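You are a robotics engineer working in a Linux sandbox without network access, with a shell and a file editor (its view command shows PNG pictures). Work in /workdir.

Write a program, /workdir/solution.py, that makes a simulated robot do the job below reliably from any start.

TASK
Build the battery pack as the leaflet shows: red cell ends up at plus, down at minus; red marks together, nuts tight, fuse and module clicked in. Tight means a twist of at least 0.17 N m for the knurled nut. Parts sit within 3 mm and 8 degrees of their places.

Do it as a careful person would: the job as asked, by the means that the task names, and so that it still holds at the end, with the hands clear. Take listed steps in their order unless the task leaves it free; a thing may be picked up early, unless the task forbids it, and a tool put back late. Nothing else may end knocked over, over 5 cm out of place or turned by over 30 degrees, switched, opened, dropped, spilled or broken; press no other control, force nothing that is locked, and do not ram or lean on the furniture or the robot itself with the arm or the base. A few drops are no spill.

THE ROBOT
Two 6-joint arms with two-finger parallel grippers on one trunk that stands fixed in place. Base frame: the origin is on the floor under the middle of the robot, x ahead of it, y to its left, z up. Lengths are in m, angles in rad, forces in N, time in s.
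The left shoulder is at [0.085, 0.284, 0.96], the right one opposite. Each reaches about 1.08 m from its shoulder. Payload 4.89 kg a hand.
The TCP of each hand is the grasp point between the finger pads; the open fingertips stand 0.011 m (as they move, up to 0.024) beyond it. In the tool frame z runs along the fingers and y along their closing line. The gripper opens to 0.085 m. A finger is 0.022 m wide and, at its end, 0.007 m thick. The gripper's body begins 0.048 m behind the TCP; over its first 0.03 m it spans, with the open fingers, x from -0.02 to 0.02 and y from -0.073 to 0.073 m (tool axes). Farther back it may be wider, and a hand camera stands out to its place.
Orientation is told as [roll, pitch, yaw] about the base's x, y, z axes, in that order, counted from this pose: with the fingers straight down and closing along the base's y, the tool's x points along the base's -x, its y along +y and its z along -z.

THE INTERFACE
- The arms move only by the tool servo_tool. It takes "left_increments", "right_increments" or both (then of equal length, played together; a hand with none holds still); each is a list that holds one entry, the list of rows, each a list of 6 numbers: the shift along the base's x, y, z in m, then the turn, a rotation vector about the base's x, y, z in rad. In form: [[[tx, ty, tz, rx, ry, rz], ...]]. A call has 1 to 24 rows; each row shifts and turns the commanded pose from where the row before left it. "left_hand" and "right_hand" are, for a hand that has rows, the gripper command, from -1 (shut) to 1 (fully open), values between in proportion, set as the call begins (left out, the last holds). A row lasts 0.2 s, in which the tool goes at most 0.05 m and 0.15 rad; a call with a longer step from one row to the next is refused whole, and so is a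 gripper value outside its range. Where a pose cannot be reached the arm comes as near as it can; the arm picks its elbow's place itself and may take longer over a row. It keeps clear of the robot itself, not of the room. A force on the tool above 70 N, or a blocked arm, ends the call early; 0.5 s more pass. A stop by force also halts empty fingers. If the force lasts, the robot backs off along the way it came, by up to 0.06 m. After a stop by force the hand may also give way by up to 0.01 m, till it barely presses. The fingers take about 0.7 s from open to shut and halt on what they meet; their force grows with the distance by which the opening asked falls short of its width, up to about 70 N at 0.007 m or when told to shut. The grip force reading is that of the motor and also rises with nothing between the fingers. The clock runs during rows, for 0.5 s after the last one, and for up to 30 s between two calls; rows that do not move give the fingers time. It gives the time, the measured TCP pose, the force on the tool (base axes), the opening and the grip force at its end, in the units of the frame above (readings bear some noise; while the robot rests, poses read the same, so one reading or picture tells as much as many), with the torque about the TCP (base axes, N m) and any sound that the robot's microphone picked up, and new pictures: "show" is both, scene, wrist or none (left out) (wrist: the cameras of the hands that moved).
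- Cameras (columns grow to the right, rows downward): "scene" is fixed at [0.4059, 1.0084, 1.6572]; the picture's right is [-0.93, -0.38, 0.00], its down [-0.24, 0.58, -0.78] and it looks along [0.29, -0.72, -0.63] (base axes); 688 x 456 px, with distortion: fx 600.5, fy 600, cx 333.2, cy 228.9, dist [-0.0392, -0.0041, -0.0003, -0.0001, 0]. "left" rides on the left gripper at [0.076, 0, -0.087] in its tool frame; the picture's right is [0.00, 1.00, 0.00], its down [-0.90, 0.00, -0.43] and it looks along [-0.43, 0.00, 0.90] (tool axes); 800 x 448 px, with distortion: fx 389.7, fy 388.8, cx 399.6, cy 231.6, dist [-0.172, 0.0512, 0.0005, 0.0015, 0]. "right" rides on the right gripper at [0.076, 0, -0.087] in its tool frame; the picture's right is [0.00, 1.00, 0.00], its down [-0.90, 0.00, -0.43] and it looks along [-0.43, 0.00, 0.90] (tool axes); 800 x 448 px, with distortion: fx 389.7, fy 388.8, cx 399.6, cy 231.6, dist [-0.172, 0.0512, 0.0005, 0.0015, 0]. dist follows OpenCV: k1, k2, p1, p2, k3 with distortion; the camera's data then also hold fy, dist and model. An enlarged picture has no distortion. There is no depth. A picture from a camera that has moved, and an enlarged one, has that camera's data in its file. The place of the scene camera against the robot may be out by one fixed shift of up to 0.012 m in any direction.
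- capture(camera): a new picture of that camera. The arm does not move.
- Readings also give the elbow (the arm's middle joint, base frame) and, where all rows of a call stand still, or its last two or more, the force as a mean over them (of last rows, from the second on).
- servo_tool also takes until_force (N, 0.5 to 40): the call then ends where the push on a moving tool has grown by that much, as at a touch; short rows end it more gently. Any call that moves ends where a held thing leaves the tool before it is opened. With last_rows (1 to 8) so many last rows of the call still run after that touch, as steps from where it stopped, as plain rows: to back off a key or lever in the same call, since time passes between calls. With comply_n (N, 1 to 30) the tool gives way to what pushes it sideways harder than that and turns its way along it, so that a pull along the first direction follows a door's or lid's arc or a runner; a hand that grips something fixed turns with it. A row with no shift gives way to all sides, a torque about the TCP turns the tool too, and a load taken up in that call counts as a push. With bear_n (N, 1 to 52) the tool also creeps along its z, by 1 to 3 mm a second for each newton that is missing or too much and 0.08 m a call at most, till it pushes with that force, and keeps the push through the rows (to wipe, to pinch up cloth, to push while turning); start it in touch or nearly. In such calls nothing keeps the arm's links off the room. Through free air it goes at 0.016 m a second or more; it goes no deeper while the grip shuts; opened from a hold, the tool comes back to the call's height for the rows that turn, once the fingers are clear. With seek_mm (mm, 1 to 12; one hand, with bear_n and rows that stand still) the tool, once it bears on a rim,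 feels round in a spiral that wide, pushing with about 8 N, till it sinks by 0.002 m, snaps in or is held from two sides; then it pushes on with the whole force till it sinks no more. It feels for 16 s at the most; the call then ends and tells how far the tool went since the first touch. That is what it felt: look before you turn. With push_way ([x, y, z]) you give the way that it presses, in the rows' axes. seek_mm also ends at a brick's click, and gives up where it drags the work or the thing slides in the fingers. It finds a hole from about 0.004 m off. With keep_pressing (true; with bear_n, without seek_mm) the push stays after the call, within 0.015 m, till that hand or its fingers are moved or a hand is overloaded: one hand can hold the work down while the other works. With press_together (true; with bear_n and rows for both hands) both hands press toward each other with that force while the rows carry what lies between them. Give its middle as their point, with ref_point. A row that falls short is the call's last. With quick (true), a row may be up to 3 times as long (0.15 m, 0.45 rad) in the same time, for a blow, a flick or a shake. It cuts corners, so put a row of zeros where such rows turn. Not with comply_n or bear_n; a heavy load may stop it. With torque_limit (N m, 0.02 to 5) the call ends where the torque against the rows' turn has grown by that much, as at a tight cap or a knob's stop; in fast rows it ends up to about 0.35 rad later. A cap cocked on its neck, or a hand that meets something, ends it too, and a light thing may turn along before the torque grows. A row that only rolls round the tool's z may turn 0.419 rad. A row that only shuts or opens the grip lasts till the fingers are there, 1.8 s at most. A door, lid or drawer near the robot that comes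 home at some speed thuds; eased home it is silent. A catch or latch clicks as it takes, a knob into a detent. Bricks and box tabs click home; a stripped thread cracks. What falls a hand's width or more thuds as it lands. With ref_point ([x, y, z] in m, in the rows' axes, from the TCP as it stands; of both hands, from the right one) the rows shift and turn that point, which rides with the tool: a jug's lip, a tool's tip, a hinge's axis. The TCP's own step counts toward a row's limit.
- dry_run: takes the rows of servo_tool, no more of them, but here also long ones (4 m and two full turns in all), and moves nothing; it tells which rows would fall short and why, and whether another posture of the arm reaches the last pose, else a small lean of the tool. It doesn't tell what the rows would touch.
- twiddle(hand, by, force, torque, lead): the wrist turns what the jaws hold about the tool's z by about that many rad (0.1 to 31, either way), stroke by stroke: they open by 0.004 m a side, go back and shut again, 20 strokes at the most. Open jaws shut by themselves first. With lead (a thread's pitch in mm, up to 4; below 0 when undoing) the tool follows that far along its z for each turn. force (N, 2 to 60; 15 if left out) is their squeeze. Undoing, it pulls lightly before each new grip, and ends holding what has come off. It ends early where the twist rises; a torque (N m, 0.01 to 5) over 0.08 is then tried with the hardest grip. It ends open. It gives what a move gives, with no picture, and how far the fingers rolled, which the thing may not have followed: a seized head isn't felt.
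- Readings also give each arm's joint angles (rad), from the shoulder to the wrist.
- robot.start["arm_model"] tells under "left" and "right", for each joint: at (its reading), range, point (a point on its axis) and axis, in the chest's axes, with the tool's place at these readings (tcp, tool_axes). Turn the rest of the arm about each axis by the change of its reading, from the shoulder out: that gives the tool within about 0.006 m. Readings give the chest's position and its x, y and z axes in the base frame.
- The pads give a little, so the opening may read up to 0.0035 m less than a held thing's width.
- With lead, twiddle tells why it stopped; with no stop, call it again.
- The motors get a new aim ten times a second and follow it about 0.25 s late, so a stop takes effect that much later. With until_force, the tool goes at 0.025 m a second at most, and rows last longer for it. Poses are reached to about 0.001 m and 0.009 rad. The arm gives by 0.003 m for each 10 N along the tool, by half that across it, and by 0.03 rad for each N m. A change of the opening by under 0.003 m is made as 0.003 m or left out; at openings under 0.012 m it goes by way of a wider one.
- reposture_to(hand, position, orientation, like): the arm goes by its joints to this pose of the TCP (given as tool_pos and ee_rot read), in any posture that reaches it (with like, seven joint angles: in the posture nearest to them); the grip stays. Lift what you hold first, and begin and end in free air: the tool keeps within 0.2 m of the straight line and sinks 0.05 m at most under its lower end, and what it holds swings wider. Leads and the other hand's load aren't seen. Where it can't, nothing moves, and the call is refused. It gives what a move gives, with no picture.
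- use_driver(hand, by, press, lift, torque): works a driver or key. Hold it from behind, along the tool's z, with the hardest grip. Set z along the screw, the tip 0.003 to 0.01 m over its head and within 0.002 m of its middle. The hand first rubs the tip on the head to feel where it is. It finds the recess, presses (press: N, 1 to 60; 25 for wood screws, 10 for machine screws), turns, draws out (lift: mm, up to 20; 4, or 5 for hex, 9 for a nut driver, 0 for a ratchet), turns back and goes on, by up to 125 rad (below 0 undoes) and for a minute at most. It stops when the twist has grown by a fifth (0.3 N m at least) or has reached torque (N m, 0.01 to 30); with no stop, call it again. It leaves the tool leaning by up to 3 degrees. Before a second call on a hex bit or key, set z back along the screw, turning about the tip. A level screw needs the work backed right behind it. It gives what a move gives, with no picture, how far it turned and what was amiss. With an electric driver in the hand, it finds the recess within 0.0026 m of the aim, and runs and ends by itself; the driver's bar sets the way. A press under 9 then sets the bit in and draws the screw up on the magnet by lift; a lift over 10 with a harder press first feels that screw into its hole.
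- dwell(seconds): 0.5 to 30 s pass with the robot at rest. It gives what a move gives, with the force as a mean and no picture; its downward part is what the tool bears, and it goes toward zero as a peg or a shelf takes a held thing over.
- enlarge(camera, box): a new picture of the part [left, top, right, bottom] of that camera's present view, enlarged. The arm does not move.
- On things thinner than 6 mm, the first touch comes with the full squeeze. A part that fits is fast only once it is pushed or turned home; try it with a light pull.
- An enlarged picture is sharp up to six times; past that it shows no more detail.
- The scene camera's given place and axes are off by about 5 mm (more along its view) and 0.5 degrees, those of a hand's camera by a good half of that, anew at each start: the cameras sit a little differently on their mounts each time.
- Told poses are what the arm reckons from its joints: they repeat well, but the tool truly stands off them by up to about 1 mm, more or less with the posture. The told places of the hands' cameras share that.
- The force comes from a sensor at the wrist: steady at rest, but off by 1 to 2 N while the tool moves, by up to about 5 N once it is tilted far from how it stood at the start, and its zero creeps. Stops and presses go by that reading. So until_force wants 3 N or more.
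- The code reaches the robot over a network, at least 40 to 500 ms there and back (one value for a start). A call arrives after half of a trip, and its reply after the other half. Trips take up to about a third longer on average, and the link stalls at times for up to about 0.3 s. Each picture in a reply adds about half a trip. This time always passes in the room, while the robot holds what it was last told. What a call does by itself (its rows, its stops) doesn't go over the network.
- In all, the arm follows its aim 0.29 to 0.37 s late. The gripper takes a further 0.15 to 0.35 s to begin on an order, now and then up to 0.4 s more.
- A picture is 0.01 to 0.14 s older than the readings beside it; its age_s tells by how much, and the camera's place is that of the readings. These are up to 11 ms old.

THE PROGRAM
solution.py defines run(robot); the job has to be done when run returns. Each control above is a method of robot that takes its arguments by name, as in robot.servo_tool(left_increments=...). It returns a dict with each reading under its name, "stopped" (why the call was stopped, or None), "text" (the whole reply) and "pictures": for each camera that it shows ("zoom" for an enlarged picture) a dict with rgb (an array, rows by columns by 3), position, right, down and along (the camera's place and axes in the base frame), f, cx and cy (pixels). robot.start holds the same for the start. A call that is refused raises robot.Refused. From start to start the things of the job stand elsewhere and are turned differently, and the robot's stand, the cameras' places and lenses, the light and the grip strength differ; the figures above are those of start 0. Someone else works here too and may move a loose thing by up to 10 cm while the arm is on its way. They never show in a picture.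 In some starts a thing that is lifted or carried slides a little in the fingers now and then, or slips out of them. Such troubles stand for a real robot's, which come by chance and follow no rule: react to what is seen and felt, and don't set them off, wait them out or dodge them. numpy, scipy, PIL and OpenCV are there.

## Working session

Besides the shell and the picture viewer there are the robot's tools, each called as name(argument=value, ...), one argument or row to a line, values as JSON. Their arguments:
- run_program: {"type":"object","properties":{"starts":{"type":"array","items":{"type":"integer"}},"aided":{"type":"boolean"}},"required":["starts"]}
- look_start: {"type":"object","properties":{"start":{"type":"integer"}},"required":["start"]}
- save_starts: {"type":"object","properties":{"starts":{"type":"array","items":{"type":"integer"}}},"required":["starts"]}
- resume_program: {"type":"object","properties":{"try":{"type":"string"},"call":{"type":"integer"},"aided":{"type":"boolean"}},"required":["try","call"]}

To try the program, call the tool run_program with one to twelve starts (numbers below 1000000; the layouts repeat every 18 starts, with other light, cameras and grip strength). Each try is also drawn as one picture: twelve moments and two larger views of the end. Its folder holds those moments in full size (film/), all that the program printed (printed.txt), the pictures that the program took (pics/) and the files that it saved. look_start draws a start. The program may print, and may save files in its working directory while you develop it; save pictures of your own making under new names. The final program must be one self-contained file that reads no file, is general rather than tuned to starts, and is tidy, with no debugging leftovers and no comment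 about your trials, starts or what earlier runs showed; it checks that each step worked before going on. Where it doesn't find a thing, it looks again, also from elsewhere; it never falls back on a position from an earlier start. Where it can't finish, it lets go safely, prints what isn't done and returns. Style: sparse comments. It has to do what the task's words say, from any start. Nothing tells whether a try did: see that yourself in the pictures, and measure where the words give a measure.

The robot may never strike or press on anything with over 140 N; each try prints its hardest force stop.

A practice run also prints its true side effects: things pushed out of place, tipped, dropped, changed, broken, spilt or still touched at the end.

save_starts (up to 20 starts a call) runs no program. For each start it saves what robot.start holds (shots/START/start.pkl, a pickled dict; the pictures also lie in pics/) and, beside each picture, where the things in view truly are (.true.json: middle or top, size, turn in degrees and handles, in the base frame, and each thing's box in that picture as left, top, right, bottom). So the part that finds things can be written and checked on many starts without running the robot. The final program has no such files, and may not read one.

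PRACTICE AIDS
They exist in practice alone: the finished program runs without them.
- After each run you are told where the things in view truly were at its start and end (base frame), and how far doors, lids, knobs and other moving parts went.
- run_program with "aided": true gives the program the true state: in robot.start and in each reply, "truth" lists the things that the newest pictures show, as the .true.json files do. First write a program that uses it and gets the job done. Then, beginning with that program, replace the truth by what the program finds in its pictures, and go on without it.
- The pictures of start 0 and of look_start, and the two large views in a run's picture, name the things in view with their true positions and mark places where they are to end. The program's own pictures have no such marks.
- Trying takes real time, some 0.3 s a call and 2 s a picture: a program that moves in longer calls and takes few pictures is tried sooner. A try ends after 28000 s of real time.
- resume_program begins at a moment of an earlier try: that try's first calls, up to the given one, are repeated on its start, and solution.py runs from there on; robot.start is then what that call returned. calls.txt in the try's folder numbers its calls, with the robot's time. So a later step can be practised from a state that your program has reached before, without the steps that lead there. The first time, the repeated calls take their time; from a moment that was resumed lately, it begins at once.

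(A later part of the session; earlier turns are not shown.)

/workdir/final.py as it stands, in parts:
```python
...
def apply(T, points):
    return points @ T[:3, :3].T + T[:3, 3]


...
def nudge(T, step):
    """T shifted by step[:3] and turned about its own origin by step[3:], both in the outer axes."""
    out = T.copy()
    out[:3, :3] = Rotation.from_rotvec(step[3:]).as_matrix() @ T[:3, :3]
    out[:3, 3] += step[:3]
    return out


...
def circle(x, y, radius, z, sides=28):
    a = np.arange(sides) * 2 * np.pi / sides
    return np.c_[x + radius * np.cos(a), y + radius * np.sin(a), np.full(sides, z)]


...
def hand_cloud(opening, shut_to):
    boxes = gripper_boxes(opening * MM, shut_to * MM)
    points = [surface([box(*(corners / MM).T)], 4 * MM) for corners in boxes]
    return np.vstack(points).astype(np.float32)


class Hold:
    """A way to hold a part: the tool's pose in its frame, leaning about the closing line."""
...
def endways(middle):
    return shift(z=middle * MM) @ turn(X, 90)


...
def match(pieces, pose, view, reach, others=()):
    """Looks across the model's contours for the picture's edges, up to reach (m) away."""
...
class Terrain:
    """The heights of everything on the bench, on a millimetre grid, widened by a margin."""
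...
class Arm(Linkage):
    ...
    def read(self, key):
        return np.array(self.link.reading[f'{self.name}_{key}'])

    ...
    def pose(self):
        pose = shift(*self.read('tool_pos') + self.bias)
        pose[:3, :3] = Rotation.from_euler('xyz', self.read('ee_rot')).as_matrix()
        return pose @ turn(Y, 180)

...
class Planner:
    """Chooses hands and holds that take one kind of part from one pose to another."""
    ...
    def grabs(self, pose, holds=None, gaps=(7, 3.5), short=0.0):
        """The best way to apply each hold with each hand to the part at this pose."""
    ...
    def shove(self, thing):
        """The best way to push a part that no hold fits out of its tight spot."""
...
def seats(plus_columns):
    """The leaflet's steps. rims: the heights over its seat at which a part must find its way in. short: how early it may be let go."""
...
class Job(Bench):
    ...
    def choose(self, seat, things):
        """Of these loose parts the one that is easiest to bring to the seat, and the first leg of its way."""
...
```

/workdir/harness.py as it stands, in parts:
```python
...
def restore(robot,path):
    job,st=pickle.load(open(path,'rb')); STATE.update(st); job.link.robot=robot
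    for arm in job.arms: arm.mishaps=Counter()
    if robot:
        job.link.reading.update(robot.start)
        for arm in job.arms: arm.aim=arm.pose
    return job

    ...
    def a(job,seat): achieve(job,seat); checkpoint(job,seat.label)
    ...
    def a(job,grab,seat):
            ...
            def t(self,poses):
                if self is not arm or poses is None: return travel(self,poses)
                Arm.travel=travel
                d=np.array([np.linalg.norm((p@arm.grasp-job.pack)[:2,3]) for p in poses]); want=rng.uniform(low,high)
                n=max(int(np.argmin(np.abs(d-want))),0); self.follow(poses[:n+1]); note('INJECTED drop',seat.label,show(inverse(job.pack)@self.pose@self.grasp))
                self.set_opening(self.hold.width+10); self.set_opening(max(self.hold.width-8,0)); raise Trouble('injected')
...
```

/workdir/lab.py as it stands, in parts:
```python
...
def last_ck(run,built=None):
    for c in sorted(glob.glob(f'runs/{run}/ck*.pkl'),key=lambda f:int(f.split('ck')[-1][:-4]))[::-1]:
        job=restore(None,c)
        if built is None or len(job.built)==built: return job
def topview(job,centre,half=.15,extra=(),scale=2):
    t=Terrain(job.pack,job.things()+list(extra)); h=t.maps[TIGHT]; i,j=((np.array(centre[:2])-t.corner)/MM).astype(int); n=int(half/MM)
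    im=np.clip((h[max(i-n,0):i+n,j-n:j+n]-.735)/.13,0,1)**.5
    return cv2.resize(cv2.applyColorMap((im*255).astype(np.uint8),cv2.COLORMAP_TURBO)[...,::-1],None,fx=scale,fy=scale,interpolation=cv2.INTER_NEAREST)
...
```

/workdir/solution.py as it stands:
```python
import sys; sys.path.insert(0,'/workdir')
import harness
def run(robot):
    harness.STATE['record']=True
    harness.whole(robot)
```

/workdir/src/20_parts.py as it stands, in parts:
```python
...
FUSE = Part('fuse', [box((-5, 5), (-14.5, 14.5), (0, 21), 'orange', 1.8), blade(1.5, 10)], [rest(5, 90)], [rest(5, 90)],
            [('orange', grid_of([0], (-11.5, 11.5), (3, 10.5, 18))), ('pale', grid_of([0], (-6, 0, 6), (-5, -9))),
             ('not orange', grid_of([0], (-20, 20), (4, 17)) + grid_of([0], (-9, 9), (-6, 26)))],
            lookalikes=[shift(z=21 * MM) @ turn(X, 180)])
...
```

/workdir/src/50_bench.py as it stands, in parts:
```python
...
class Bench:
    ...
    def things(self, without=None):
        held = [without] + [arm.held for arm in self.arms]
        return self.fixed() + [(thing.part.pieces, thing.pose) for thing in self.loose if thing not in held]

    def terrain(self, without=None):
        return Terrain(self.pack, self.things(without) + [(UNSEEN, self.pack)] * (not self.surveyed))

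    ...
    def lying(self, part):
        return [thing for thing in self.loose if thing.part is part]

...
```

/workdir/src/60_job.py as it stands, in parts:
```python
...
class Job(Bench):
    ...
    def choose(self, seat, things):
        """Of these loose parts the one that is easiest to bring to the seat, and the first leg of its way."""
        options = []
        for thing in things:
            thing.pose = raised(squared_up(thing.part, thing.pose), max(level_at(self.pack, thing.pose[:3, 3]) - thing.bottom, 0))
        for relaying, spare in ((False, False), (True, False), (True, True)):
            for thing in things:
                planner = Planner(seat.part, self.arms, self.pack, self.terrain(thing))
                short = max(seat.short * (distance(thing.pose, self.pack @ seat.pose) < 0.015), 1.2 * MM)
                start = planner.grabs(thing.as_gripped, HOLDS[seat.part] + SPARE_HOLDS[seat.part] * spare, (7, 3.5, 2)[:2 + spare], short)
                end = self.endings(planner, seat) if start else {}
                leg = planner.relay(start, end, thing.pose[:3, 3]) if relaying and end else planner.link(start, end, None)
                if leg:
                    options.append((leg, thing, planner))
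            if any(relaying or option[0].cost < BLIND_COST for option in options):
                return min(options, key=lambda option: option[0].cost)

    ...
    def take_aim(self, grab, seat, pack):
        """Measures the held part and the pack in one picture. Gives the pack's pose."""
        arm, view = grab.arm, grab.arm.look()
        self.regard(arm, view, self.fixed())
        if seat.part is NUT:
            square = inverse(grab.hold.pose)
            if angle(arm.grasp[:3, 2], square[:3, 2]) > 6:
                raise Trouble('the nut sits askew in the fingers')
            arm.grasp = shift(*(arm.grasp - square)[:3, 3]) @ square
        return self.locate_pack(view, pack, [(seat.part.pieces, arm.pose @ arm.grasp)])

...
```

View /workdir/pics/b.png

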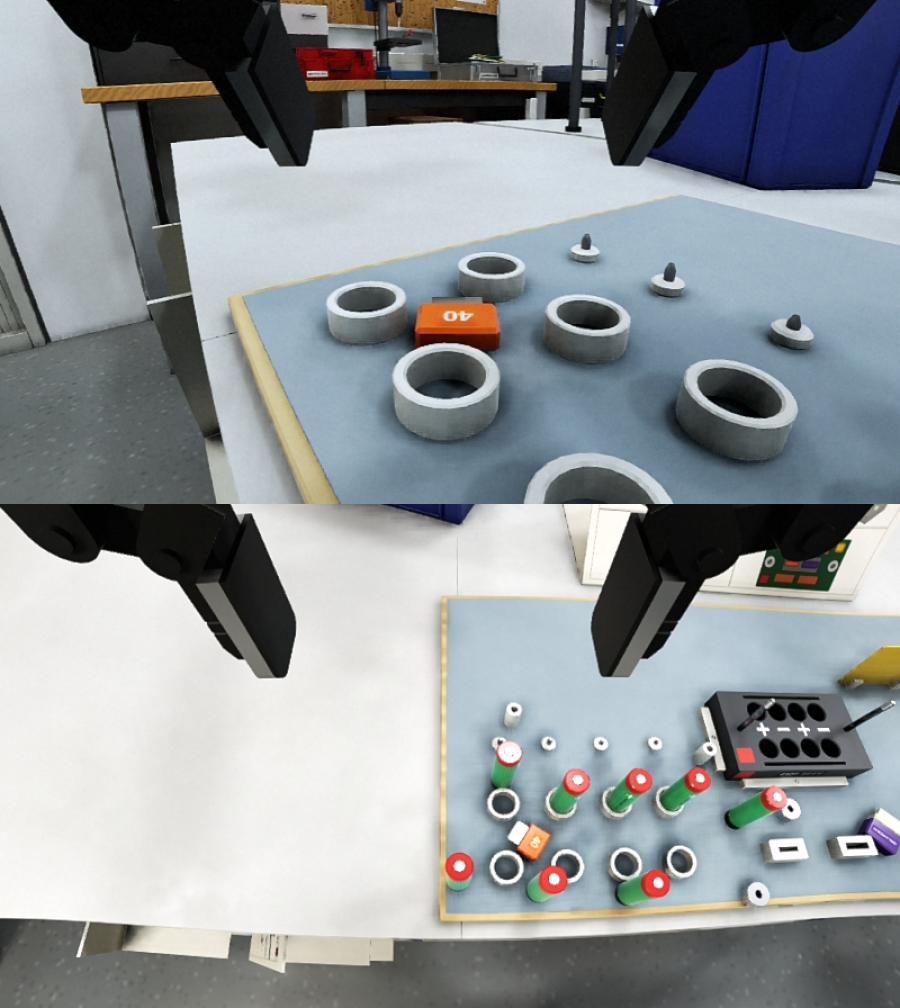

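```bash
cd /workdir && grep -n "TIGHT, \|ROOMY, \|TIGHT =" src/*.py | head -5; grep -H "plan fuse" runs/*_start{10,28,46,190}/notes.txt runs/*_start{10,28,46}/printed.txt 2>/dev/null | cut -c1-200; sed -n '/^def fitting_pieces/,/^$/p' src/20_parts.py; cat > t70.py <<'E'
from lab import *
job=restore(None,'runs/052_start190/ck579.pkl')
th=job.lying(FUSE)[0]; p0=th.pose.copy()
pl=Planner(FUSE,job.arms,job.pack,job.terrain(th))
rng=np.random.default_rng(0); n=0
for k in range(20):
    th.pose=nudge(p0,np.r_[rng.normal(0,.5,2)*MM,0,0,0,rng.normal(0,.01)])
    g=pl.grabs(th.as_gripped,HOLDS[FUSE]+SPARE_HOLDS[FUSE],(7,3.5,2),1.2*MM)
    n+=bool(g)
    print(k,[(a.name[0],h.lean,round(h.width),round(float(x.cost),1),x.opening) for (a,h),x in g.items()][:5])
print(n)
E
python3 t70.py
```

```text
src/38_reach.py:90:TIGHT, ROOMY, WIDE = 1, 3, 14
src/38_reach.py:104:                     for margin in (TIGHT, ROOMY, WIDE)}
src/45_plan.py:37:            for margin, cost in ((ROOMY, 0), (TIGHT, 1.2)):
runs/028_start46/notes.txt:[538 1182s] plan fuse 0.6786,0.2722,0.7558/90/-124 24.59 ((left 135 33 1.10) (left 135 43 0.00)) 0.8394,0.2702,0.7560/90/-120
runs/028_start46/notes.txt:[551 1210s] plan fuse 0.8393,0.2697,0.7557/90/-120 1.82 ((left 45 43 0.00) (left 45 35 3.20)) False
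runs/052_start190/notes.txt:[602 1271s] plan fuse 0.6785,0.2720,0.7554/90/-124 23.83 ((right 45 33 0.70) (right 45 43 0.00)) 0.7497,-0.1799,0.7551/90/-90
runs/052_start190/notes.txt:[615 1304s] plan fuse 0.7494,-0.1804,0.7555/90/-89 1.16 ((right 30 43 0.00) (right 30 35 1.60)) False
def fitting_pieces():
    pieces = [rod(x, y, 15.8, (MAT, MAT + 12), sides=12) for x in (-70, -130) for y in (155, 210, 265, 320)]
    for y in (155, 215, 270, 320):
        pieces += [rod(-5, y, 7.8, (MAT, MAT + 4), sides=12), rod(-5, y, 2.4, (MAT, MAT + 14), sides=6)]
    pieces += [box((-136, -114), around(y, 20.5), (MAT, MAT + 15.5)) for y in (40, -40)]
    pieces += [box((-38, 38), around(y, 4.5), (MAT, MAT + 10)) for y in (87, -87)]
    pieces += [box(around(x, 4.5), (-64, 64), (MAT, MAT + 10)) for x in (52, -52)]
    pieces += [box((-35, 45), around(y, 2), (MAT, MAT + 8)) for y in (-204, -256)]
    pieces += [box((-152, -72), around(y, 4), (MAT, MAT + 8)) for y in (-190, -270)]
    return pieces + [box((73, 87), around(y + d, 6), (MAT, MAT + 16)) for y in (-165, -295) for d in (-32, 32)]

0 [('l', 45, 29, 8.6, 33), ('r', 45, 29, 8.9, 33), ('l', 45, 29, 8.6, 33), ('r', 45, 29, 8.6, 33)]
1 [('l', 45, 29, 8.6, 33), ('r', 45, 29, 8.9, 33), ('l', 45, 29, 8.6, 33), ('r', 45, 29, 8.5, 33), ('l', 135, 29, 8.7, 33)]
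2 []
3 []
4 []
5 []
6 []
7 [('l', 45, 29, 8.6, 33), ('r', 45, 29, 8.9, 33), ('l', 45, 29, 8.6, 33), ('r', 45, 29, 8.6, 33)]
8 [('l', 135, 29, 8.7, 33), ('l', 135, 29, 8.5, 33)]
9 []
10 []
11 [('l', 135, 29, 8.7, 33), ('l', 135, 29, 8.5, 33)]
12 [('l', 45, 29, 8.6, 33), ('r', 45, 29, 8.9, 33), ('l', 45, 29, 8.6, 33), ('r', 45, 29, 8.6, 33)]
13 [('l', 45, 29, 8.6, 33), ('r', 45, 29, 8.9, 33), ('l', 45, 29, 8.6, 33), ('r', 45, 29, 8.6, 33)]
14 []
15 []
16 []
17 []
18 []
19 [('l', 45, 29, 8.6, 33), ('r', 45, 29, 8.9, 33), ('l', 45, 29, 8.6, 33), ('r', 45, 29, 8.5, 33), ('l', 135, 29, 8.7, 33)]
8
```

```bash
cd /workdir && cat > t70.py <<'E'
from lab import *
job=restore(None,'runs/052_start190/ck579.pkl')
th=job.lying(FUSE)[0]; p0=th.pose.copy()
pl=Planner(FUSE,job.arms,job.pack,job.terrain(th))
def sh(width, depths, middle, offsets, about=np.eye(4), leans=(90, 65, 115, 45, 135)):
    holds = []
    for lean, (rank, x), offset, over in itertools.product(leans, enumerate(depths), offsets, (False, True)):
        cos = np.cos(np.radians(lean))
        cost = 6 + 3 * rank + abs(offset) / 3 + 2 * abs(cos) - (lean / 60) ** 2
        h=Hold(width, lean, x - 11 * abs(cos), middle + offset - 12 * cos, cost, over, about); h.tag=(width,lean,x,offset)
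        holds.append(h)
    return holds
sets={'old':SPARE_HOLDS[FUSE],
 'fine':sh(29,[3.7],10.5,(0,3,-3,6,-6,9,-9,12,-12)),
 'd2':sh(29,[2],10.5,(0,6,-6,12,-12)),
 'd.2':sh(29,[.2],10.5,(0,6,-6,12,-12)),
 'fine d2':sh(29,[2],10.5,(0,3,-3,6,-6,9,-9,12,-12))}
for name,hs in sets.items():
    rng=np.random.default_rng(0); n=0; tags=collections.Counter()
    for k in range(20):
        th.pose=nudge(p0,np.r_[rng.normal(0,.5,2)*MM,0,0,0,rng.normal(0,.01)])
        g=pl.grabs(th.as_gripped,hs,(7,3.5,2),1.2*MM)
        n+=bool(g); tags.update({getattr(h,'tag',h.lean) for a,h in g})
    print(name,n,dict(tags))
E
sed -i 's/^from lab import \*/from lab import *\nimport collections/' t70.py; python3 t70.py; sed -n '/^def gripper_boxes/,/^$/p' src/*.py; sed -n '/^def fingertip/,/^$/p' src/*.py; grep -n "^FUSE\|^MODULE" -A3 src/20_parts.py
```

```text
old 8 {45: 6, 135: 4}
fine 8 {(29, 45, 3.7, 12): 6, (29, 135, 3.7, 12): 4}
d2 8 {(29, 45, 2, 12): 6, (29, 135, 2, 12): 4}
d.2 20 {(29, 65, 0.2, 12): 5, (29, 135, 0.2, 12): 19, (29, 45, 0.2, 12): 20, (29, 115, 0.2, 12): 9}
fine d2 8 {(29, 45, 2, 12): 6, (29, 135, 2, 12): 4}
def gripper_boxes(opening, shut_to=None):
    """Boxes (low and high corners, tool frame) round the hand while its opening goes to shut_to."""
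    wide, narrow = opening / MM / 2, (opening if shut_to is None else shut_to) / MM / 2
    tip, back = fingertip(2 * narrow * MM) / MM, fingertip(opening) / MM
    finger = [(11, narrow, wide + 7, back - 38, tip), (8, narrow + 7, wide + 13, back - 38, tip - 5),
              (19.5, narrow, wide + 14, back - 52, tip - 38), (14, narrow + 13, wide + 31, back - 56, tip - 37),
              (19.5, 0.75 * narrow, max(wide + 32, 50), back - 70, tip - 54)]
    boxes = [((-x, min(s * a, s * b), z0), (x, max(s * a, s * b), z1)) for x, a, b, z0, z1 in finger for s in (1, -1)]
    boxes += [((-20, -64 - wide / 4, -100), (20, 64 + wide / 4, -48)), ((-38, -38, -170), (38, 38, -98)),
              ((-58, -17, -121), (-30, 17, -83)), ((30, -15, -126), (100, 15, -80))]
    return np.array(boxes) * MM

def fingertip(opening):
    return 0.0243 - 0.0572 * (1 - np.sqrt(1 - ((opening / 2 - 0.005) / 0.0572) ** 2))

129:FUSE = Part('fuse', [box((-5, 5), (-14.5, 14.5), (0, 21), 'orange', 1.8), blade(1.5, 10)], [rest(5, 90)], [rest(5, 90)],
130-            [('orange', grid_of([0], (-11.5, 11.5), (3, 10.5, 18))), ('pale', grid_of([0], (-6, 0, 6), (-5, -9))),
131-             ('not orange', grid_of([0], (-20, 20), (4, 17)) + grid_of([0], (-9, 9), (-6, 26)))],
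132-            lookalikes=[shift(z=21 * MM) @ turn(X, 180)])
133:MODULE = Part('module', [box((-6, 6), (-17, 17), (8, 32), 'purple', 1.8), box((-6, 6), (-15, 15), (0, 8), 'any', 1), blade(2, 12)],
134-              [rest(6, 90)], [rest(6, 90)],
135-              [('purple', grid_of([0], (-14, 14), (11, 20, 29))), ('pale', grid_of([0], (-8, 0, 8), (2, -8))),
136-               ('not purple', grid_of([0], (-23, 23), (12, 28)) + grid_of([0], (-10, 10), (1, 38)))],
```

```bash
cd /workdir && cat > t70.py <<'E'
from lab import *
import collections
job=restore(None,'runs/052_start190/ck579.pkl')
th=job.lying(FUSE)[0]; p0=th.pose.copy()
pl=Planner(FUSE,job.arms,job.pack,job.terrain(th))
def sh(width, depths, middle, offsets, about=np.eye(4), leans=(90, 65, 115, 45, 135)):
    holds = []
    for lean, (rank, x), offset, over in itertools.product(leans, enumerate(depths), offsets, (False, True)):
        cos = np.cos(np.radians(lean))
        cost = 6 + 3 * rank + abs(offset) / 3 + 2 * abs(cos) - (lean / 60) ** 2
        h=Hold(width, lean, x - 11 * abs(cos), middle + offset - 12 * cos, cost, over, about); h.tag=(width,lean,x,offset)
        holds.append(h)
    return holds
hs=sh(29,[3.7],10.5,(0,6,-6,12,-12))+sh(33,[3.7],0,(0,6,-6,12,-12),endways(4.5))
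for name,gaps,short in (('gap1',(7,3.5,2,1),1.2),('short3',(7,3.5,2),3),('both',(7,3.5,2,1),3)):
    rng=np.random.default_rng(0); n=0; tags=collections.Counter()
    for k in range(30):
        th.pose=nudge(p0,np.r_[rng.normal(0,.6,2)*MM,0,0,0,rng.normal(0,.015)])
        g=pl.grabs(th.as_gripped,hs,gaps,short*MM)
        n+=bool(g); tags.update({(h.tag,x.opening) for (a,h),x in g.items()})
    print(name,n,dict(tags))
# picture of the footprint
th.pose=p0
h=[h for h in hs if h.tag==(29,45,3.7,12)][0]
im=topview(job,p0[:3,3],.06,scale=8); t=Terrain(job.pack,job.things())
i,j=((p0[:2,3]-t.corner)/MM).astype(int)
for tw in FUSE.twins:
    tool=p0@tw@h.pose
    if tool[2,2]<-.4:
        pts=apply(tool,hand_cloud(33,29)); pts=pts[pts[:,2]<.7635]
        for p in pts:
            u=((p[:2]-t.corner)/MM-(i-60,j-60)+.5)*8
            cv2.circle(im,(int(u[1]),int(u[0])),3,(255,0,0),-1)
Image.fromarray(im[::-1,::-1]).save('pics/a.png')
E
python3 t70.py
```

```text
gap1 29 {((29, 135, 3.7, 12), 33): 9, ((29, 45, 3.7, 12), 33): 6, ((29, 135, 3.7, 12), 31): 17, ((29, 45, 3.7, 12), 31): 15}
short3 16 {((29, 135, 3.7, 12), 33): 16, ((29, 45, 3.7, 12), 33): 6}
both 29 {((29, 115, 3.7, 12), 31): 15, ((29, 135, 3.7, 12), 33): 16, ((29, 45, 3.7, 12), 33): 6, ((29, 135, 3.7, 12), 31): 12, ((33, 65, 3.7, 12), 35): 2, ((29, 45, 3.7, 12), 31): 15}
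```

View /workdir/pics/a.png

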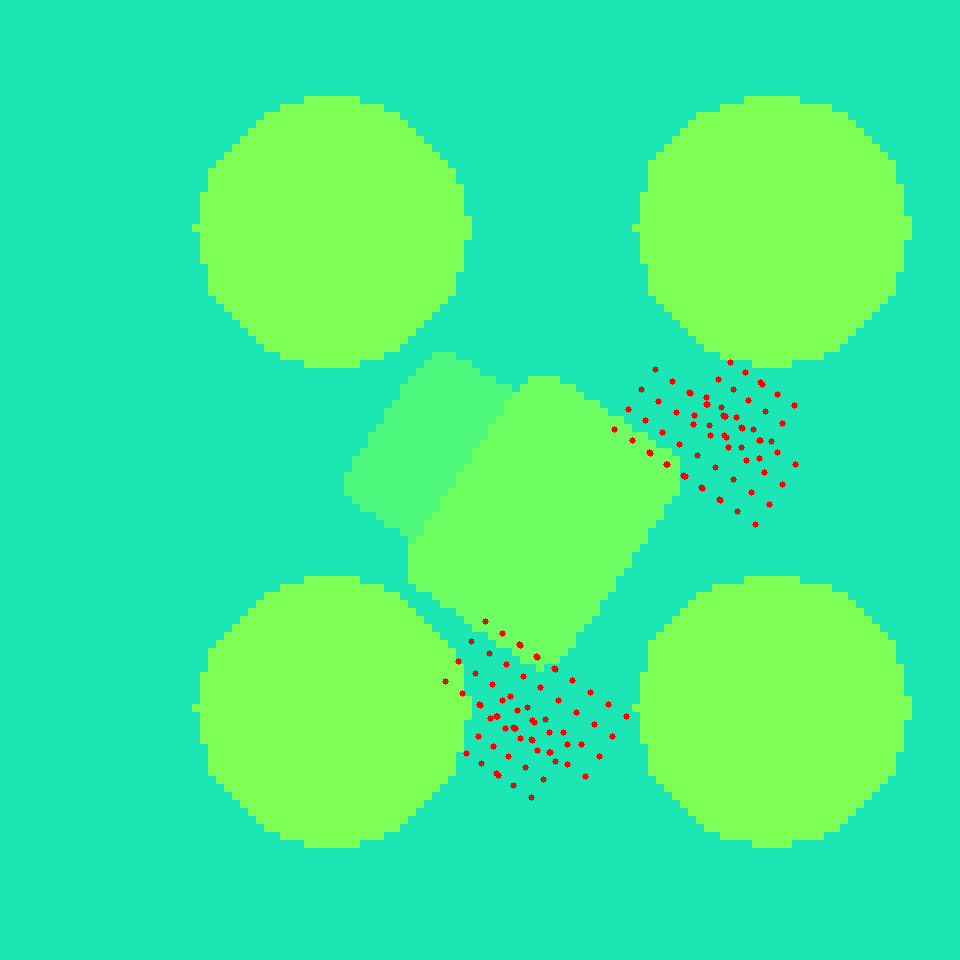

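```bash
cd /workdir && python3 - <<'E'
import re
p='src/60_job.py'; s=open(p).read()
s=s.replace("(7, 3.5, 2)[:2 + spare], short)","(7, 3.5, 2, 1) if spare else (7, 3.5), short)")
s=s.replace("square[:3, 2]) > 6:","square[:3, 2]) > 10:")
open(p,'w').write(s)
import glob,collections
by=collections.defaultdict(list)
for d in sorted(glob.glob('runs/0*')):
    m=re.match(r'runs/(\d+)_start(\d+)',d)
    n=len(glob.glob(d+'/ck*.pkl'))
    if n>=15: by[int(m.group(2))%18].append(d[5:]+f'({n})')
for k in range(18): print(k,by[k][-3:])
E
cat harness.py | head -70
```

```text
0 ['023_start18(19)', '048_start126(19)', '052_start180(19)']
1 ['027_start37(19)']
2 ['027_start38(19)', '043_start110(19)', '052_start182(19)']
3 ['027_start57(19)', '048_start129(19)', '051_start147(19)']
4 ['020_start4(19)']
5 ['022_start5(19)', '052_start185(19)']
6 ['022_start6(17)', '023_start24(19)', '047_start132(19)']
7 ['028_start61(19)', '048_start133(19)']
8 ['028_start44(19)', '048_start134(19)', '052_start188(19)']
9 ['040_start99(19)', '043_start117(19)']
10 ['028_start46(19)', '052_start190(19)']
11 ['024_start29(19)']
12 ['040_start102(19)', '047_start138(19)', '051_start156(19)']
13 ['024_start31(19)', '052_start193(19)']
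14 ['024_start32(19)', '047_start140(19)']
15 ['028_start51(19)']
16 ['024_start34(19)', '040_start106(19)', '047_start142(19)']
17 ['023_start35(19)', '047_start143(16)', '048_start161(16)']
"""dev only: loads src, gives note/show, checkpoints"""
import glob, pickle, copyreg, time, sys, os, traceback
import numpy as np
for f in sorted(glob.glob('/workdir/src/[0-9]*.py')): exec(compile(open(f).read(), f, 'exec'))
np.set_printoptions(precision=1,suppress=True,linewidth=250)
Piece.slack=.0005
STATE={'calls':0,'t':0,'pics':0}
def fmt(x):
    if isinstance(x,(float,np.floating)): return f'{x:.2f}'
    if isinstance(x,(list,tuple)): return '('+' '.join(map(fmt,x))+')'
    return str(x)
def note(*a):
    line=' '.join([f"[{STATE['calls']} {STATE['t']:.0f}s]",*map(fmt,a)])
    if '/runs/' in os.getcwd() or 'workdir' not in os.getcwd():
        with open('notes.txt','a') as f: f.write(line+'\n')
    else: print(line,flush=True)
def heading(v): return np.degrees(np.arctan2(v[1],v[0]))
def show(p): return '%.4f,%.4f,%.4f/%.0f/%.0f'%(*p[:3,3],angle(p[:3,2],Z),heading(p[:3,2] if abs(p[2,2])<.95 else p[:3,0]))
PARTS={p.name:p for p in KIT}
def part_named(n): return PARTS[n]
copyreg.pickle(Part,lambda p:(part_named,(p.name,)))
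_call=Link.call
def call(self,control,**kw):
    r=_call(self,control,**kw); STATE['calls']+=1; STATE['t']=r.get('t',STATE['t'])
    extra={k:v for k,v in r.items() if 'sound' in k or 'hear' in k}
    if extra and any(extra.values()): note('SOUND',extra)
    elif any(w in r.get('text','') for w in ('click','thud','crack','sound')): note('TEXT',odd_text(r))
    return r
Link.call=call
def checkpoint(job,label=''):
    robot,reading=job.link.robot,job.link.reading; job.link.robot=None; job.link.reading={k:v for k,v in reading.items() if k!='pictures'}
    pickle.dump((job,dict(STATE)),open(f"ck{STATE['calls']}.pkl",'wb')); job.link.robot,job.link.reading=robot,reading
    note('CHECKPOINT',label)
def restore(robot,path):
    job,st=pickle.load(open(path,'rb')); STATE.update(st); job.link.robot=robot
    for arm in job.arms: arm.mishaps=Counter()
    if robot:
        job.link.reading.update(robot.start)
        for arm in job.arms: arm.aim=arm.pose
    return job

def _view_state(v): return {k:x for k,x in v.__dict__.items() if k not in('smooth','maps')}
def _view_set(v,d): v.__dict__.update(d); v.smooth=cv2.GaussianBlur(v.rgb.astype(np.float32),(0,0),0.8); v.maps={}
View.__getstate__=_view_state; View.__setstate__=_view_set
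_fit=fit
def fit(pieces,guess,views,spread,*a,**k):
    r=_fit(pieces,guess,views,spread,*a,**k)
    caller=sys._getframe(1)
    if caller.f_code.co_name=='track': caller=sys._getframe(2)
    if caller.f_code.co_name=='edge_on': caller=sys._getframe(3)
    if caller.f_code.co_name=='<genexpr>' and sys._getframe(2).f_code.co_name=='between_pads': caller=sys._getframe(3)
    if STATE.get('record') and '/src/3' not in caller.f_code.co_filename:
        os.makedirs('fits',exist_ok=True); name=next((p.name for p in [*KIT,HOLDER] if p.pieces is pieces),'other')
        n=len(glob.glob(f"fits/{STATE['calls']:04d}_*"))
        pickle.dump((name,pieces,guess,views,spread,a,k,r),open(f"fits/{STATE['calls']:04d}_{n}_{caller.f_code.co_name}_{name}.pkl",'wb'))
    return r
REAL={}
_call2=Link.call
def call2(self,control,**kw):
    t=time.time(); t0=STATE['t']; r=_call2(self,control,**kw); e=REAL.setdefault(control,[0,0,0]); e[0]+=1; e[1]+=time.time()-t; e[2]+=STATE['t']-t0; return r
Link.call=call2
def timing(): note('REAL',{k:[round(x) for x in v] for k,v in REAL.items()},'cpu',round(time.process_time()))

def odd_text(reply): return ' | '.join(l for l in reply['text'].splitlines() if l and not l.startswith(('left_','right_','chest','t:','stopped')))[:500]
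_regard=Job.regard
def regard(self,arm,view,others=(),**k):
    try: _regard(self,arm,view,others,**k)
    finally:
        if STATE.get('zoom') and arm.held.part not in (CELL,PLATE):
            pose=arm.pose@arm.grasp; v=arm.look_at(apply(pose,arm.held.part.cloud)); os.makedirs('fits',exist_ok=True)
```

```bash
cd /workdir && cat > t71.py <<'E'
from lab import *
import harness
harness.note=lambda *a:None
runs=sys.argv[1:]
for run in runs:
    for c in sorted(glob.glob(f'runs/{run}/ck*.pkl'),key=lambda f:int(f.split('ck')[-1][:-4])):
        try:
            job=restore(None,c)
            ss=seats(job.plus_columns)
            if len(job.built)>=len(ss): continue
            seat=ss[len(job.built)]; things=job.lying(seat.part)
            if not things: continue
            if seat.part is CELL and len(job.built)<6: continue
            ch=job.choose(seat,things); cost=ch and round(float(ch[0].cost),1)
            if ch is None or cost>3 and seat.part is not CELL or cost>8:
                rng=np.random.default_rng(0); base=[t.pose.copy() for t in things]; out=[]
                for k in range(5):
                    for t,p in zip(things,base): t.pose=nudge(p,np.r_[rng.normal(0,.6,2)*MM,0,0,0,rng.normal(0,.015)])
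                    ch=job.choose(seat,things)
                    out.append(round(float(ch[0].cost)) if ch else 'shove' if any(Planner(t.part,job.arms,job.pack,job.terrain(t)).shove(t) for t in things) else 'NONE')
                print(run,seat.label,cost,out,flush=True)
        except Exception as e: print(run,c,'ERR',repr(e)[:80],flush=True); break
E
(timeout 570 python3 t71.py 052_start180 027_start37 052_start182 051_start147 020_start4 052_start185 047_start132 048_start133 052_start188 > /tmp/o1.txt 2>&1 &  timeout 570 python3 t71.py 043_start117 052_start190 024_start29 051_start156 052_start193 047_start140 028_start51 047_start142 048_start161 > /tmp/o2.txt 2>&1; wait); cat /tmp/o1.txt /tmp/o2.txt
```

```text
052_start180 fuse 19.7 [20, 20, 20, 20, 19]
052_start180 module 16.2 [16, 16, 16, 16, 16]
027_start37 module 13.3 [13, 13, 13, 13, 13]
052_start182 nut at y -68 8.7 [9, 9, 9, 9, 9]
052_start182 fuse 15.3 [15, 15, 15, 15, 15]
052_start182 module 17.8 [18, 18, 18, 18, 17]
051_start147 nut at y -68 20.8 [21, 21, 21, 21, 21]
051_start147 fuse 18.6 [19, 19, 19, 19, 19]
051_start147 module 11.0 [11, 11, 11, 11, 11]
052_start185 module 3.3 [3, 3, 12, 3, 3]
047_start132 fuse 3.7 [4, 4, 3, 4, 4]
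047_start132 module 22.9 [22, 22, 'shove', 22, 22]
048_start133 fuse 13.4 [13, 13, 13, 13, 13]
048_start133 module 15.7 [16, 16, 16, 16, 16]
052_start188 fuse 15.8 [14, 16, 16, 14, 14]
052_start188 module 17.3 [17, 17, 17, 17, 17]
043_start117 module 11.0 [11, 11, 11, 11, 11]
052_start190 fuse 24.4 [24, 24, 25, 24, 'NONE']
052_start190 module 16.6 [17, 17, 16, 17, 17]
024_start29 module 20.1 [21, 21, 21, 20, 20]
051_start156 nut at y -68 18.9 [19, 19, 19, 19, 19]
051_start156 fuse 18.6 [4, 4, 19, 4, 19]
052_start193 sleeve at y -68 12.8 [13, 14, 13, 14, 14]
052_start193 fuse 12.9 [13, 13, 13, 13, 13]
052_start193 module 15.7 [16, 16, 16, 16, 16]
047_start140 guard at x 40 4.0 [4, 4, 4, 4, 4]
047_start140 guard at x -40 3.1 [3, 3, 3, 3, 3]
047_start140 nut at y -68 None ['NONE', 'NONE', 'NONE', 'NONE', 'NONE']
047_start140 fuse 10.6 [11, 11, 11, 11, 11]
028_start51 fuse 13.1 [13, 13, 13, 13, 13]
028_start51 module 15.6 [16, 16, 16, 16, 16]
047_start142 guard at x 40 3.9 [4, 4, 4, 4, 4]
047_start142 nut at y -68 10.3 [10, 10, 10, 10, 10]
047_start142 fuse 18.8 [19, 19, 20, 19, 19]
048_start161 nut at y -68 21.3 [21, 21, 21, 21, 21]
```

```bash
cd /workdir && grep -E "CHECKPOINT (contact|nut)|plan nut|TROUBLE|survey \(|shove" runs/047_start140/notes.txt | sed -E 's/ +/ /g' | cut -c1-330 | tail -14
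```

```text
[52 123s] survey ((plate 0.7700,-0.1400,0.7590/0/-8) (spacer 0.8839,-0.1610,0.7593/0/-0) (guard 0.9597,-0.2260,0.7883/1/-0) (guard 0.9598,-0.0963,0.7887/0/0) (cell 0.7097,0.3910,0.7861/0/0) (cell 0.8395,0.1788,0.7854/0/-0) (cell 0.7907,0.3701,0.7858/0/0) (cell 0.7146,0.1728,0.7857/0/0) (cell 0.7836,0.4138,0.7859/0/-0) (cell 0.74
[417 963s] CHECKPOINT contact plate
[417 963s] plan nut at y 68 0.7514,0.1688,0.7570/0/0 0.35 ((left 0 37 0.00) (left 0 29 0.00)) False
[625 1324s] TROUBLE putting in the nut at y 68 the nut does not come tight
[762 1529s] CHECKPOINT nut at y 68
[783 1563s] survey ((fuse 0.7018,0.3120,0.7555/90/10) (module 0.7196,-0.0074,0.7567/90/153) (nut 0.8069,0.2513,0.7566/0/-0))
[783 1563s] plan nut at y -68 0.8069,0.2513,0.7569/0/0 3.13 ((left 0 37 0.00) (left 0 29 4.20)) False
[967 1900s] CHECKPOINT nut at y -68
```

```bash
cd /workdir && cat build.py && python3 build.py go && wc solution.py && cp -r src src_bak_053 && grep -n "#" solution.py | grep -v "^.*# ----" | head -40
```

```text
"""src/*.py -> final.py (notes stripped); with argument 'go' also -> solution.py"""
import ast, glob, sys, shutil, builtins
text=''.join(open(f).read() for f in sorted(glob.glob('/workdir/src/[0-9]*.py')))
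drop=set()
for n in ast.walk(ast.parse(text)):
    if isinstance(n,ast.Expr) and isinstance(n.value,ast.Call) and getattr(n.value.func,'id','')=='note':
        drop|=set(range(n.lineno,n.end_lineno+1))
text=''.join(l for i,l in enumerate(text.splitlines(True),1) if i not in drop)
tree=ast.parse(text)
open('/workdir/final.py','w').write(text)
loads={n.id for n in ast.walk(tree) if isinstance(n,ast.Name) and isinstance(n.ctx,ast.Load)}|{n.attr for n in ast.walk(tree) if isinstance(n,ast.Attribute) and isinstance(n.ctx,ast.Load)}
stores={n.id for n in ast.walk(tree) if isinstance(n,ast.Name) and isinstance(n.ctx,ast.Store)}|{n.name for n in ast.walk(tree) if isinstance(n,(ast.FunctionDef,ast.ClassDef,ast.ExceptHandler)) and n.name}|{a.arg for n in ast.walk(tree) if isinstance(n,ast.arguments) for a in n.args+n.kwonlyargs+[x for x in (n.vararg,n.kwarg) if x]}|{(a.asname or a.name) for n in ast.walk(tree) if isinstance(n,(ast.Import,ast.ImportFrom)) for a in n.names}
names={n.id for n in ast.walk(tree) if isinstance(n,ast.Name) and isinstance(n.ctx,ast.Load)}
print('undefined:',names-stores-set(dir(builtins)))
print('never used:',stores-loads-{'_','run','__init__','again'})
for f in ast.walk(tree):
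    if isinstance(f,ast.FunctionDef):
        l={n.id for n in ast.walk(f) if isinstance(n,ast.Name) and isinstance(n.ctx,ast.Load)}
        s={n.id for n in ast.walk(f) if isinstance(n,ast.Name) and isinstance(n.ctx,ast.Store)}|{a.arg for a in f.args.args}
        if s-l-{'_','self'}: print('unused in',f.name,s-l-{'_','self'})
print(len(text.splitlines()),'lines; longest',max(map(len,text.splitlines())))
if sys.argv[1:]==['go']: shutil.copy('/workdir/final.py','/workdir/solution.py')
undefined: set()
never used: set()
2214 lines; longest 155
  2214  14144 114230 solution.py
1136:            # Readings scatter round the commanded pose, so they only nudge its estimate.
1778:            # A leaning pad covers little of a nut, so it reaches farther where there is room.
2148:        # A sleeve's play on its stud looks like height.
```

run_program(
  starts=[208,198,197,210,212,204],
)

```text
start 208: the program ran to its end; ended at 1483 s after 700 calls; force stops 0; side effects: none; picture: runs/053_start208/film.png
truly, at the start (base frame, m): battery cell middle [0.641, 0.333, 0.785], turned -32.0 degrees; battery cell middle [0.63, 0.262, 0.785], turned 26.0 degrees; battery cell middle [0.624, 0.18, 0.785], turned 2.0 degrees; battery cell middle [0.691, 0.053, 0.785], turned -12.0 degrees; battery cell middle [0.736, 0.29, 0.785], turned -24.0 degrees; battery cell middle [0.71, 0.235, 0.785], turned -65.0 degrees; battery cell middle [0.71, 0.18, 0.785], turned -115.0 degrees; battery cell middle [0.71, 0.125, 0.785], turned -90.0 degrees; nylon sleeve middle [0.803, 0.276, 0.763], turned 32.0 degrees; side guard middle [0.861, -0.195, 0.788], turned -90.0 degrees; nylon sleeve middle [0.759, 0.077, 0.763], turned 133.0 degrees; side guard middle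 [0.861, -0.325, 0.788], turned -90.0 degrees; cell spacer middle [0.795, -0.362, 0.763], turned -84.0 degrees; contact plate middle [0.668, -0.26, 0.768], turned -90.0 degrees; knurled nut middle [0.615, 0.052, 0.756], turned 156.0 degrees; knurled nut middle [0.697, -0.009, 0.756], turned 112.0 degrees
truly, at the end (base frame, m): battery cell middle [0.758, -0.069, 0.789], turned -178.0 degrees; battery cell middle [0.801, -0.07, 0.789], turned -124.0 degrees; nylon sleeve middle [0.78, 0.038, 0.791], turned 32.0 degrees; side guard middle [0.74, -0.03, 0.789], turned -90.0 degrees; nylon sleeve middle [0.779, -0.098, 0.791], turned 31.0 degrees; cell spacer middle [0.779, -0.03, 0.814], turned 90.0 degrees; contact plate middle [0.779, -0.031, 0.834], turned -91.0 degrees; knurled nut middle [0.78, 0.038, 0.835], turned 71.0 degrees; knurled nut middle [0.779, -0.098, 0.835], turned 50.0 degrees; blade fuse middle [0.779, -0.009, 0.848], turned -89.0 degrees; balance module middle [0.779, -0.049, 0.854], turned 90.0 degrees
While putting in the cell at x 22, y 13: the left arm was stopped: stopped in row 6 (left hand): the held thing left the tool; the commanded pose is now the measured one.
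While putting in the sleeve at y -68: the right arm was stopped: stopped in row 5 (right hand): the held thing left the tool; the commanded pose is now the measured one.
The battery pack is built.

start 198: the program ran to its end; ended at 2218 s after 954 calls; force stops 1, the hardest at 70 N; side effects: none; picture: runs/053_start198/film.png
truly, at the start (base frame, m): battery cell middle [0.7, 0.34, 0.785], turned -115.0 degrees; battery cell middle [0.7, 0.285, 0.785], turned -90.0 degrees; battery cell middle [0.677, 0.211, 0.785], turned 82.0 degrees; battery cell middle [0.738, 0.097, 0.785], turned -156.0 degrees; battery cell middle [0.778, 0.365, 0.785], turned 163.0 degrees; battery cell middle [0.76, 0.285, 0.785], turned -65.0 degrees; battery cell middle [0.76, 0.23, 0.785], turned -115.0 degrees; battery cell middle [0.76, 0.175, 0.785], turned -90.0 degrees; nylon sleeve middle [0.712, 0.409, 0.753], turned 157.0 degrees; side guard middle [0.911, -0.145, 0.788], turned -90.0 degrees; nylon sleeve middle [0.754, -0.013, 0.763], turned 175.0 degrees; side guard middle [0.911, -0.275, 0.788], turned -90.0 degrees; cell spacer middle [0.819, -0.269, 0.766], turned -92.0 degrees; contact plate middle [0.718, -0.21, 0.768], turned -90.0 degrees; knurled nut middle [0.648, 0.089, 0.752], turned 131.0 degrees; knurled nut middle [0.847, 0.207, 0.756], turned -17.0 degrees
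truly, at the end (base frame, m): battery cell middle [0.852, -0.019, 0.789], turned -10.0 degrees; battery cell middle [0.808, -0.019, 0.789], turned 70.0 degrees; nylon sleeve middle [0.83, 0.088, 0.791], turned 141.0 degrees; side guard middle [0.791, 0.019, 0.789], turned -90.0 degrees; nylon sleeve middle [0.831, -0.048, 0.791], turned 161.0 degrees; cell spacer middle [0.83, 0.02, 0.814], turned 90.0 degrees; contact plate middle [0.83, 0.019, 0.834], turned -90.0 degrees; knurled nut middle [0.831, -0.048, 0.835], turned 23.0 degrees; knurled nut middle [0.831, 0.088, 0.835], turned -102.0 degrees; blade fuse middle [0.831, 0.041, 0.849], turned 90.0 degrees; balance module middle [0.831, 0.001, 0.854], turned 89.0 degrees
While putting in the cell at x 22, y -39: the left arm was stopped: stopped in row 5 (left hand): the held thing left the tool; the commanded pose is now the measured one.
While putting in the cell at x 22, y -39: the cell does not go in.
While putting in the guard at x 40: the guard does not sit in its place.
While putting in the guard at x 40: the guard met something on its way down.
While putting in the guard at x 40: the guard is not where it was.
While putting in the nut at y 68: the fingers missed the nut.
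While putting in the module: the right arm was stopped: stopped in row 7 (right hand): the held thing left the tool; the commanded pose is now the measured one.
The battery pack is built.

start 197: the program ran to its end; ended at 1991 s after 819 calls; force stops 1, the hardest at 70 N; side effects: none; picture: runs/053_start197/film.png
truly, at the start (base frame, m): battery cell middle [0.657, 0.288, 0.785], turned -55.0 degrees; battery cell middle [0.65, 0.185, 0.785], turned -90.0 degrees; battery cell middle [0.623, 0.074, 0.785], turned -111.0 degrees; battery cell middle [0.648, 0.032, 0.785], turned 0.0 degrees; battery cell middle [0.704, 0.282, 0.785], turned -15.0 degrees; battery cell middle [0.723, 0.16, 0.785], turned 95.0 degrees; battery cell middle [0.729, 0.113, 0.785], turned -45.0 degrees; battery cell middle [0.734, 0.035, 0.785], turned 123.0 degrees; nylon sleeve middle [0.61, 0.203, 0.763], turned 140.0 degrees; side guard middle [0.861, -0.245, 0.788], turned -90.0 degrees; nylon sleeve middle [0.826, 0.059, 0.763], turned -125.0 degrees; side guard middle [0.861, -0.375, 0.788], turned -90.0 degrees; cell spacer middle [0.784, -0.353, 0.767], turned 87.0 degrees; contact plate middle [0.668, -0.31, 0.768], turned -90.0 degrees; knurled nut middle [0.797, 0.312, 0.751], turned 171.0 degrees; knurled nut middle [0.608, 0.268, 0.756], turned 165.0 degrees
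truly, at the end (base frame, m): battery cell middle [0.758, -0.118, 0.789], turned -22.0 degrees; nylon sleeve middle [0.78, -0.011, 0.791], turned 156.0 degrees; side guard middle [0.74, -0.079, 0.789], turned 90.0 degrees; cell spacer middle [0.78, -0.079, 0.814], turned -90.0 degrees; contact plate middle [0.78, -0.079, 0.834], turned -90.0 degrees; knurled nut middle [0.78, -0.147, 0.835], turned 142.0 degrees; knurled nut middle [0.781, -0.011, 0.835], turned 132.0 degrees; blade fuse middle [0.78, -0.058, 0.848], turned 91.0 degrees; balance module middle [0.78, -0.098, 0.854], turned 90.0 degrees
While putting in the nut at y -68: the nut does not bite and is to be turned over.
The battery pack is built.

start 210: the program ran to its end; ended at 1804 s after 766 calls; force stops 0; side effects: none; picture: runs/053_start210/film.png
truly, at the start (base frame, m): battery cell middle [0.609, 0.301, 0.785], turned 136.0 degrees; battery cell middle [0.65, 0.235, 0.785], turned -90.0 degrees; battery cell middle [0.608, 0.215, 0.785], turned 135.0 degrees; battery cell middle [0.612, 0.095, 0.785], turned -133.0 degrees; battery cell middle [0.675, 0.3, 0.785], turned -68.0 degrees; battery cell middle [0.71, 0.235, 0.785], turned -65.0 degrees; battery cell middle [0.748, 0.18, 0.785], turned 103.0 degrees; battery cell middle [0.749, 0.131, 0.785], turned 71.0 degrees; nylon sleeve middle [0.627, 0.003, 0.763], turned 155.0 degrees; side guard middle [0.861, -0.195, 0.788], turned -90.0 degrees; nylon sleeve middle [0.835, 0.261, 0.763], turned 30.0 degrees; side guard middle [0.861, -0.325, 0.788], turned -90.0 degrees; cell spacer middle [0.785, -0.26, 0.768], turned -90.0 degrees; contact plate middle [0.668, -0.26, 0.768], turned -90.0 degrees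; knurled nut middle [0.834, 0.3, 0.756], turned 118.0 degrees; knurled nut middle [0.733, 0.378, 0.746], turned -106.0 degrees
truly, at the end (base frame, m): battery cell middle [0.758, -0.069, 0.789], turned 13.0 degrees; battery cell middle [0.801, -0.069, 0.789], turned -2.0 degrees; battery cell middle [0.802, 0.009, 0.789], turned 42.0 degrees; nylon sleeve middle [0.78, 0.038, 0.791], turned 155.0 degrees; side guard middle [0.74, -0.029, 0.789], turned -90.0 degrees; nylon sleeve middle [0.779, -0.098, 0.791], turned 30.0 degrees; side guard middle [0.82, -0.03, 0.789], turned 90.0 degrees; cell spacer middle [0.78, -0.03, 0.814], turned -90.0 degrees; contact plate middle [0.779, -0.03, 0.834], turned -90.0 degrees; knurled nut middle [0.78, 0.038, 0.835], turned 26.0 degrees; knurled nut middle [0.779, -0.098, 0.835], turned 125.0 degrees; blade fuse middle [0.779, -0.009, 0.849], turned 90.0 degrees; balance module middle [0.78, -0.049, 0.854], turned 90.0 degrees
While putting in the nut at y 68: the nut does not bite and is to be turned over.
The battery pack is built.

start 212: the program ran to its end; ended at 1577 s after 691 calls; force stops 0; side effects: none; picture: runs/053_start212/film.png
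truly, at the start (base frame, m): battery cell middle [0.71, 0.392, 0.785], turned -85.0 degrees; battery cell middle [0.75, 0.335, 0.785], turned -90.0 degrees; battery cell middle [0.75, 0.28, 0.785], turned -65.0 degrees; battery cell middle [0.715, 0.174, 0.785], turned 4.0 degrees; battery cell middle [0.784, 0.415, 0.785], turned -2.0 degrees; battery cell middle [0.791, 0.371, 0.785], turned -35.0 degrees; battery cell middle [0.787, 0.292, 0.785], turned 88.0 degrees; battery cell middle [0.84, 0.18, 0.785], turned 20.0 degrees; nylon sleeve middle [0.921, 0.356, 0.763], turned 74.0 degrees; side guard middle [0.961, -0.095, 0.788], turned -90.0 degrees; nylon sleeve middle [0.828, 0.42, 0.763], turned 61.0 degrees; side guard middle [0.961, -0.225, 0.788], turned -90.0 degrees; cell spacer middle [0.885, -0.16, 0.768], turned -90.0 degrees; contact plate middle [0.771, -0.139, 0.768], turned -98.0 degrees; knurled nut middle [0.807, 0.253, 0.756], turned -153.0 degrees; knurled nut middle [0.752, 0.17, 0.756], turned -9.0 degrees
truly, at the end (base frame, m): battery cell middle [0.902, 0.109, 0.789], turned -104.0 degrees; battery cell middle [0.858, 0.109, 0.789], turned -37.0 degrees; nylon sleeve middle [0.88, 0.001, 0.791], turned -14.0 degrees; side guard middle [0.839, 0.069, 0.789], turned -90.0 degrees; nylon sleeve middle [0.88, 0.137, 0.791], turned 31.0 degrees; side guard middle [0.919, 0.07, 0.789], turned -90.0 degrees; cell spacer middle [0.879, 0.07, 0.814], turned -90.0 degrees; contact plate middle [0.879, 0.069, 0.834], turned -90.0 degrees; knurled nut middle [0.88, 0.002, 0.835], turned -164.0 degrees; knurled nut middle [0.88, 0.138, 0.835], turned -67.0 degrees; blade fuse middle [0.879, 0.09, 0.848], turned 91.0 degrees; balance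 module middle [0.879, 0.05, 0.854], turned 90.0 degrees
While putting in the module: the module is not where it was.
While putting in the module: the module is not where it was.
The battery pack is built.

start 204: the program ran to its end; ended at 1478 s after 708 calls; force stops 0; side effects: none; picture: runs/053_start204/film.png
truly, at the start (base frame, m): battery cell middle [0.659, 0.485, 0.75], turned 0.0 degrees; battery cell middle [0.659, 0.332, 0.785], turned 163.0 degrees; battery cell middle [0.671, 0.28, 0.785], turned -176.0 degrees; battery cell middle [0.7, 0.225, 0.785], turned -115.0 degrees; battery cell middle [0.744, 0.425, 0.785], turned -31.0 degrees; battery cell middle [0.766, 0.359, 0.785], turned 86.0 degrees; battery cell middle [0.76, 0.28, 0.785], turned -115.0 degrees; battery cell middle [0.782, 0.181, 0.785], turned -2.0 degrees; nylon sleeve middle [0.744, 0.163, 0.763], turned -58.0 degrees; side guard middle [0.911, -0.095, 0.788], turned -90.0 degrees; nylon sleeve middle [0.87, 0.227, 0.763], turned 92.0 degrees; side guard middle [0.911, -0.225, 0.788], turned -90.0 degrees; cell spacer middle [0.835, -0.16, 0.768], turned -90.0 degrees; contact plate middle [0.718, -0.16, 0.768], turned -90.0 degrees; knurled nut middle [0.811, 0.331, 0.759], turned 62.0 degrees; knurled nut middle [0.718, -0.043, 0.756], turned 105.0 degrees
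truly, at the end (base frame, m): battery cell middle [0.852, 0.031, 0.789], turned -28.0 degrees; battery cell middle [0.808, 0.031, 0.789], turned -14.0 degrees; battery cell middle [0.852, 0.108, 0.789], turned 168.0 degrees; battery cell middle [0.808, 0.109, 0.789], turned -62.0 degrees; nylon sleeve middle [0.829, 0.002, 0.791], turned 22.0 degrees; side guard middle [0.789, 0.07, 0.789], turned -90.0 degrees; nylon sleeve middle [0.83, 0.137, 0.791], turned 92.0 degrees; side guard middle [0.87, 0.07, 0.789], turned -90.0 degrees; cell spacer middle [0.83, 0.07, 0.814], turned 89.0 degrees; contact plate middle [0.83, 0.07, 0.834], turned -91.0 degrees; knurled nut middle [0.83, 0.002, 0.835], turned -49.0 degrees; knurled nut middle [0.831, 0.138, 0.835], turned 50.0 degrees; blade fuse middle [0.83, 0.09, 0.848], turned 91.0 degrees; balance module middle [0.83, 0.05, 0.854], turned 90.0 degrees
While putting in the sleeve at y 68: the fingers missed the sleeve.
The battery pack is built.
```

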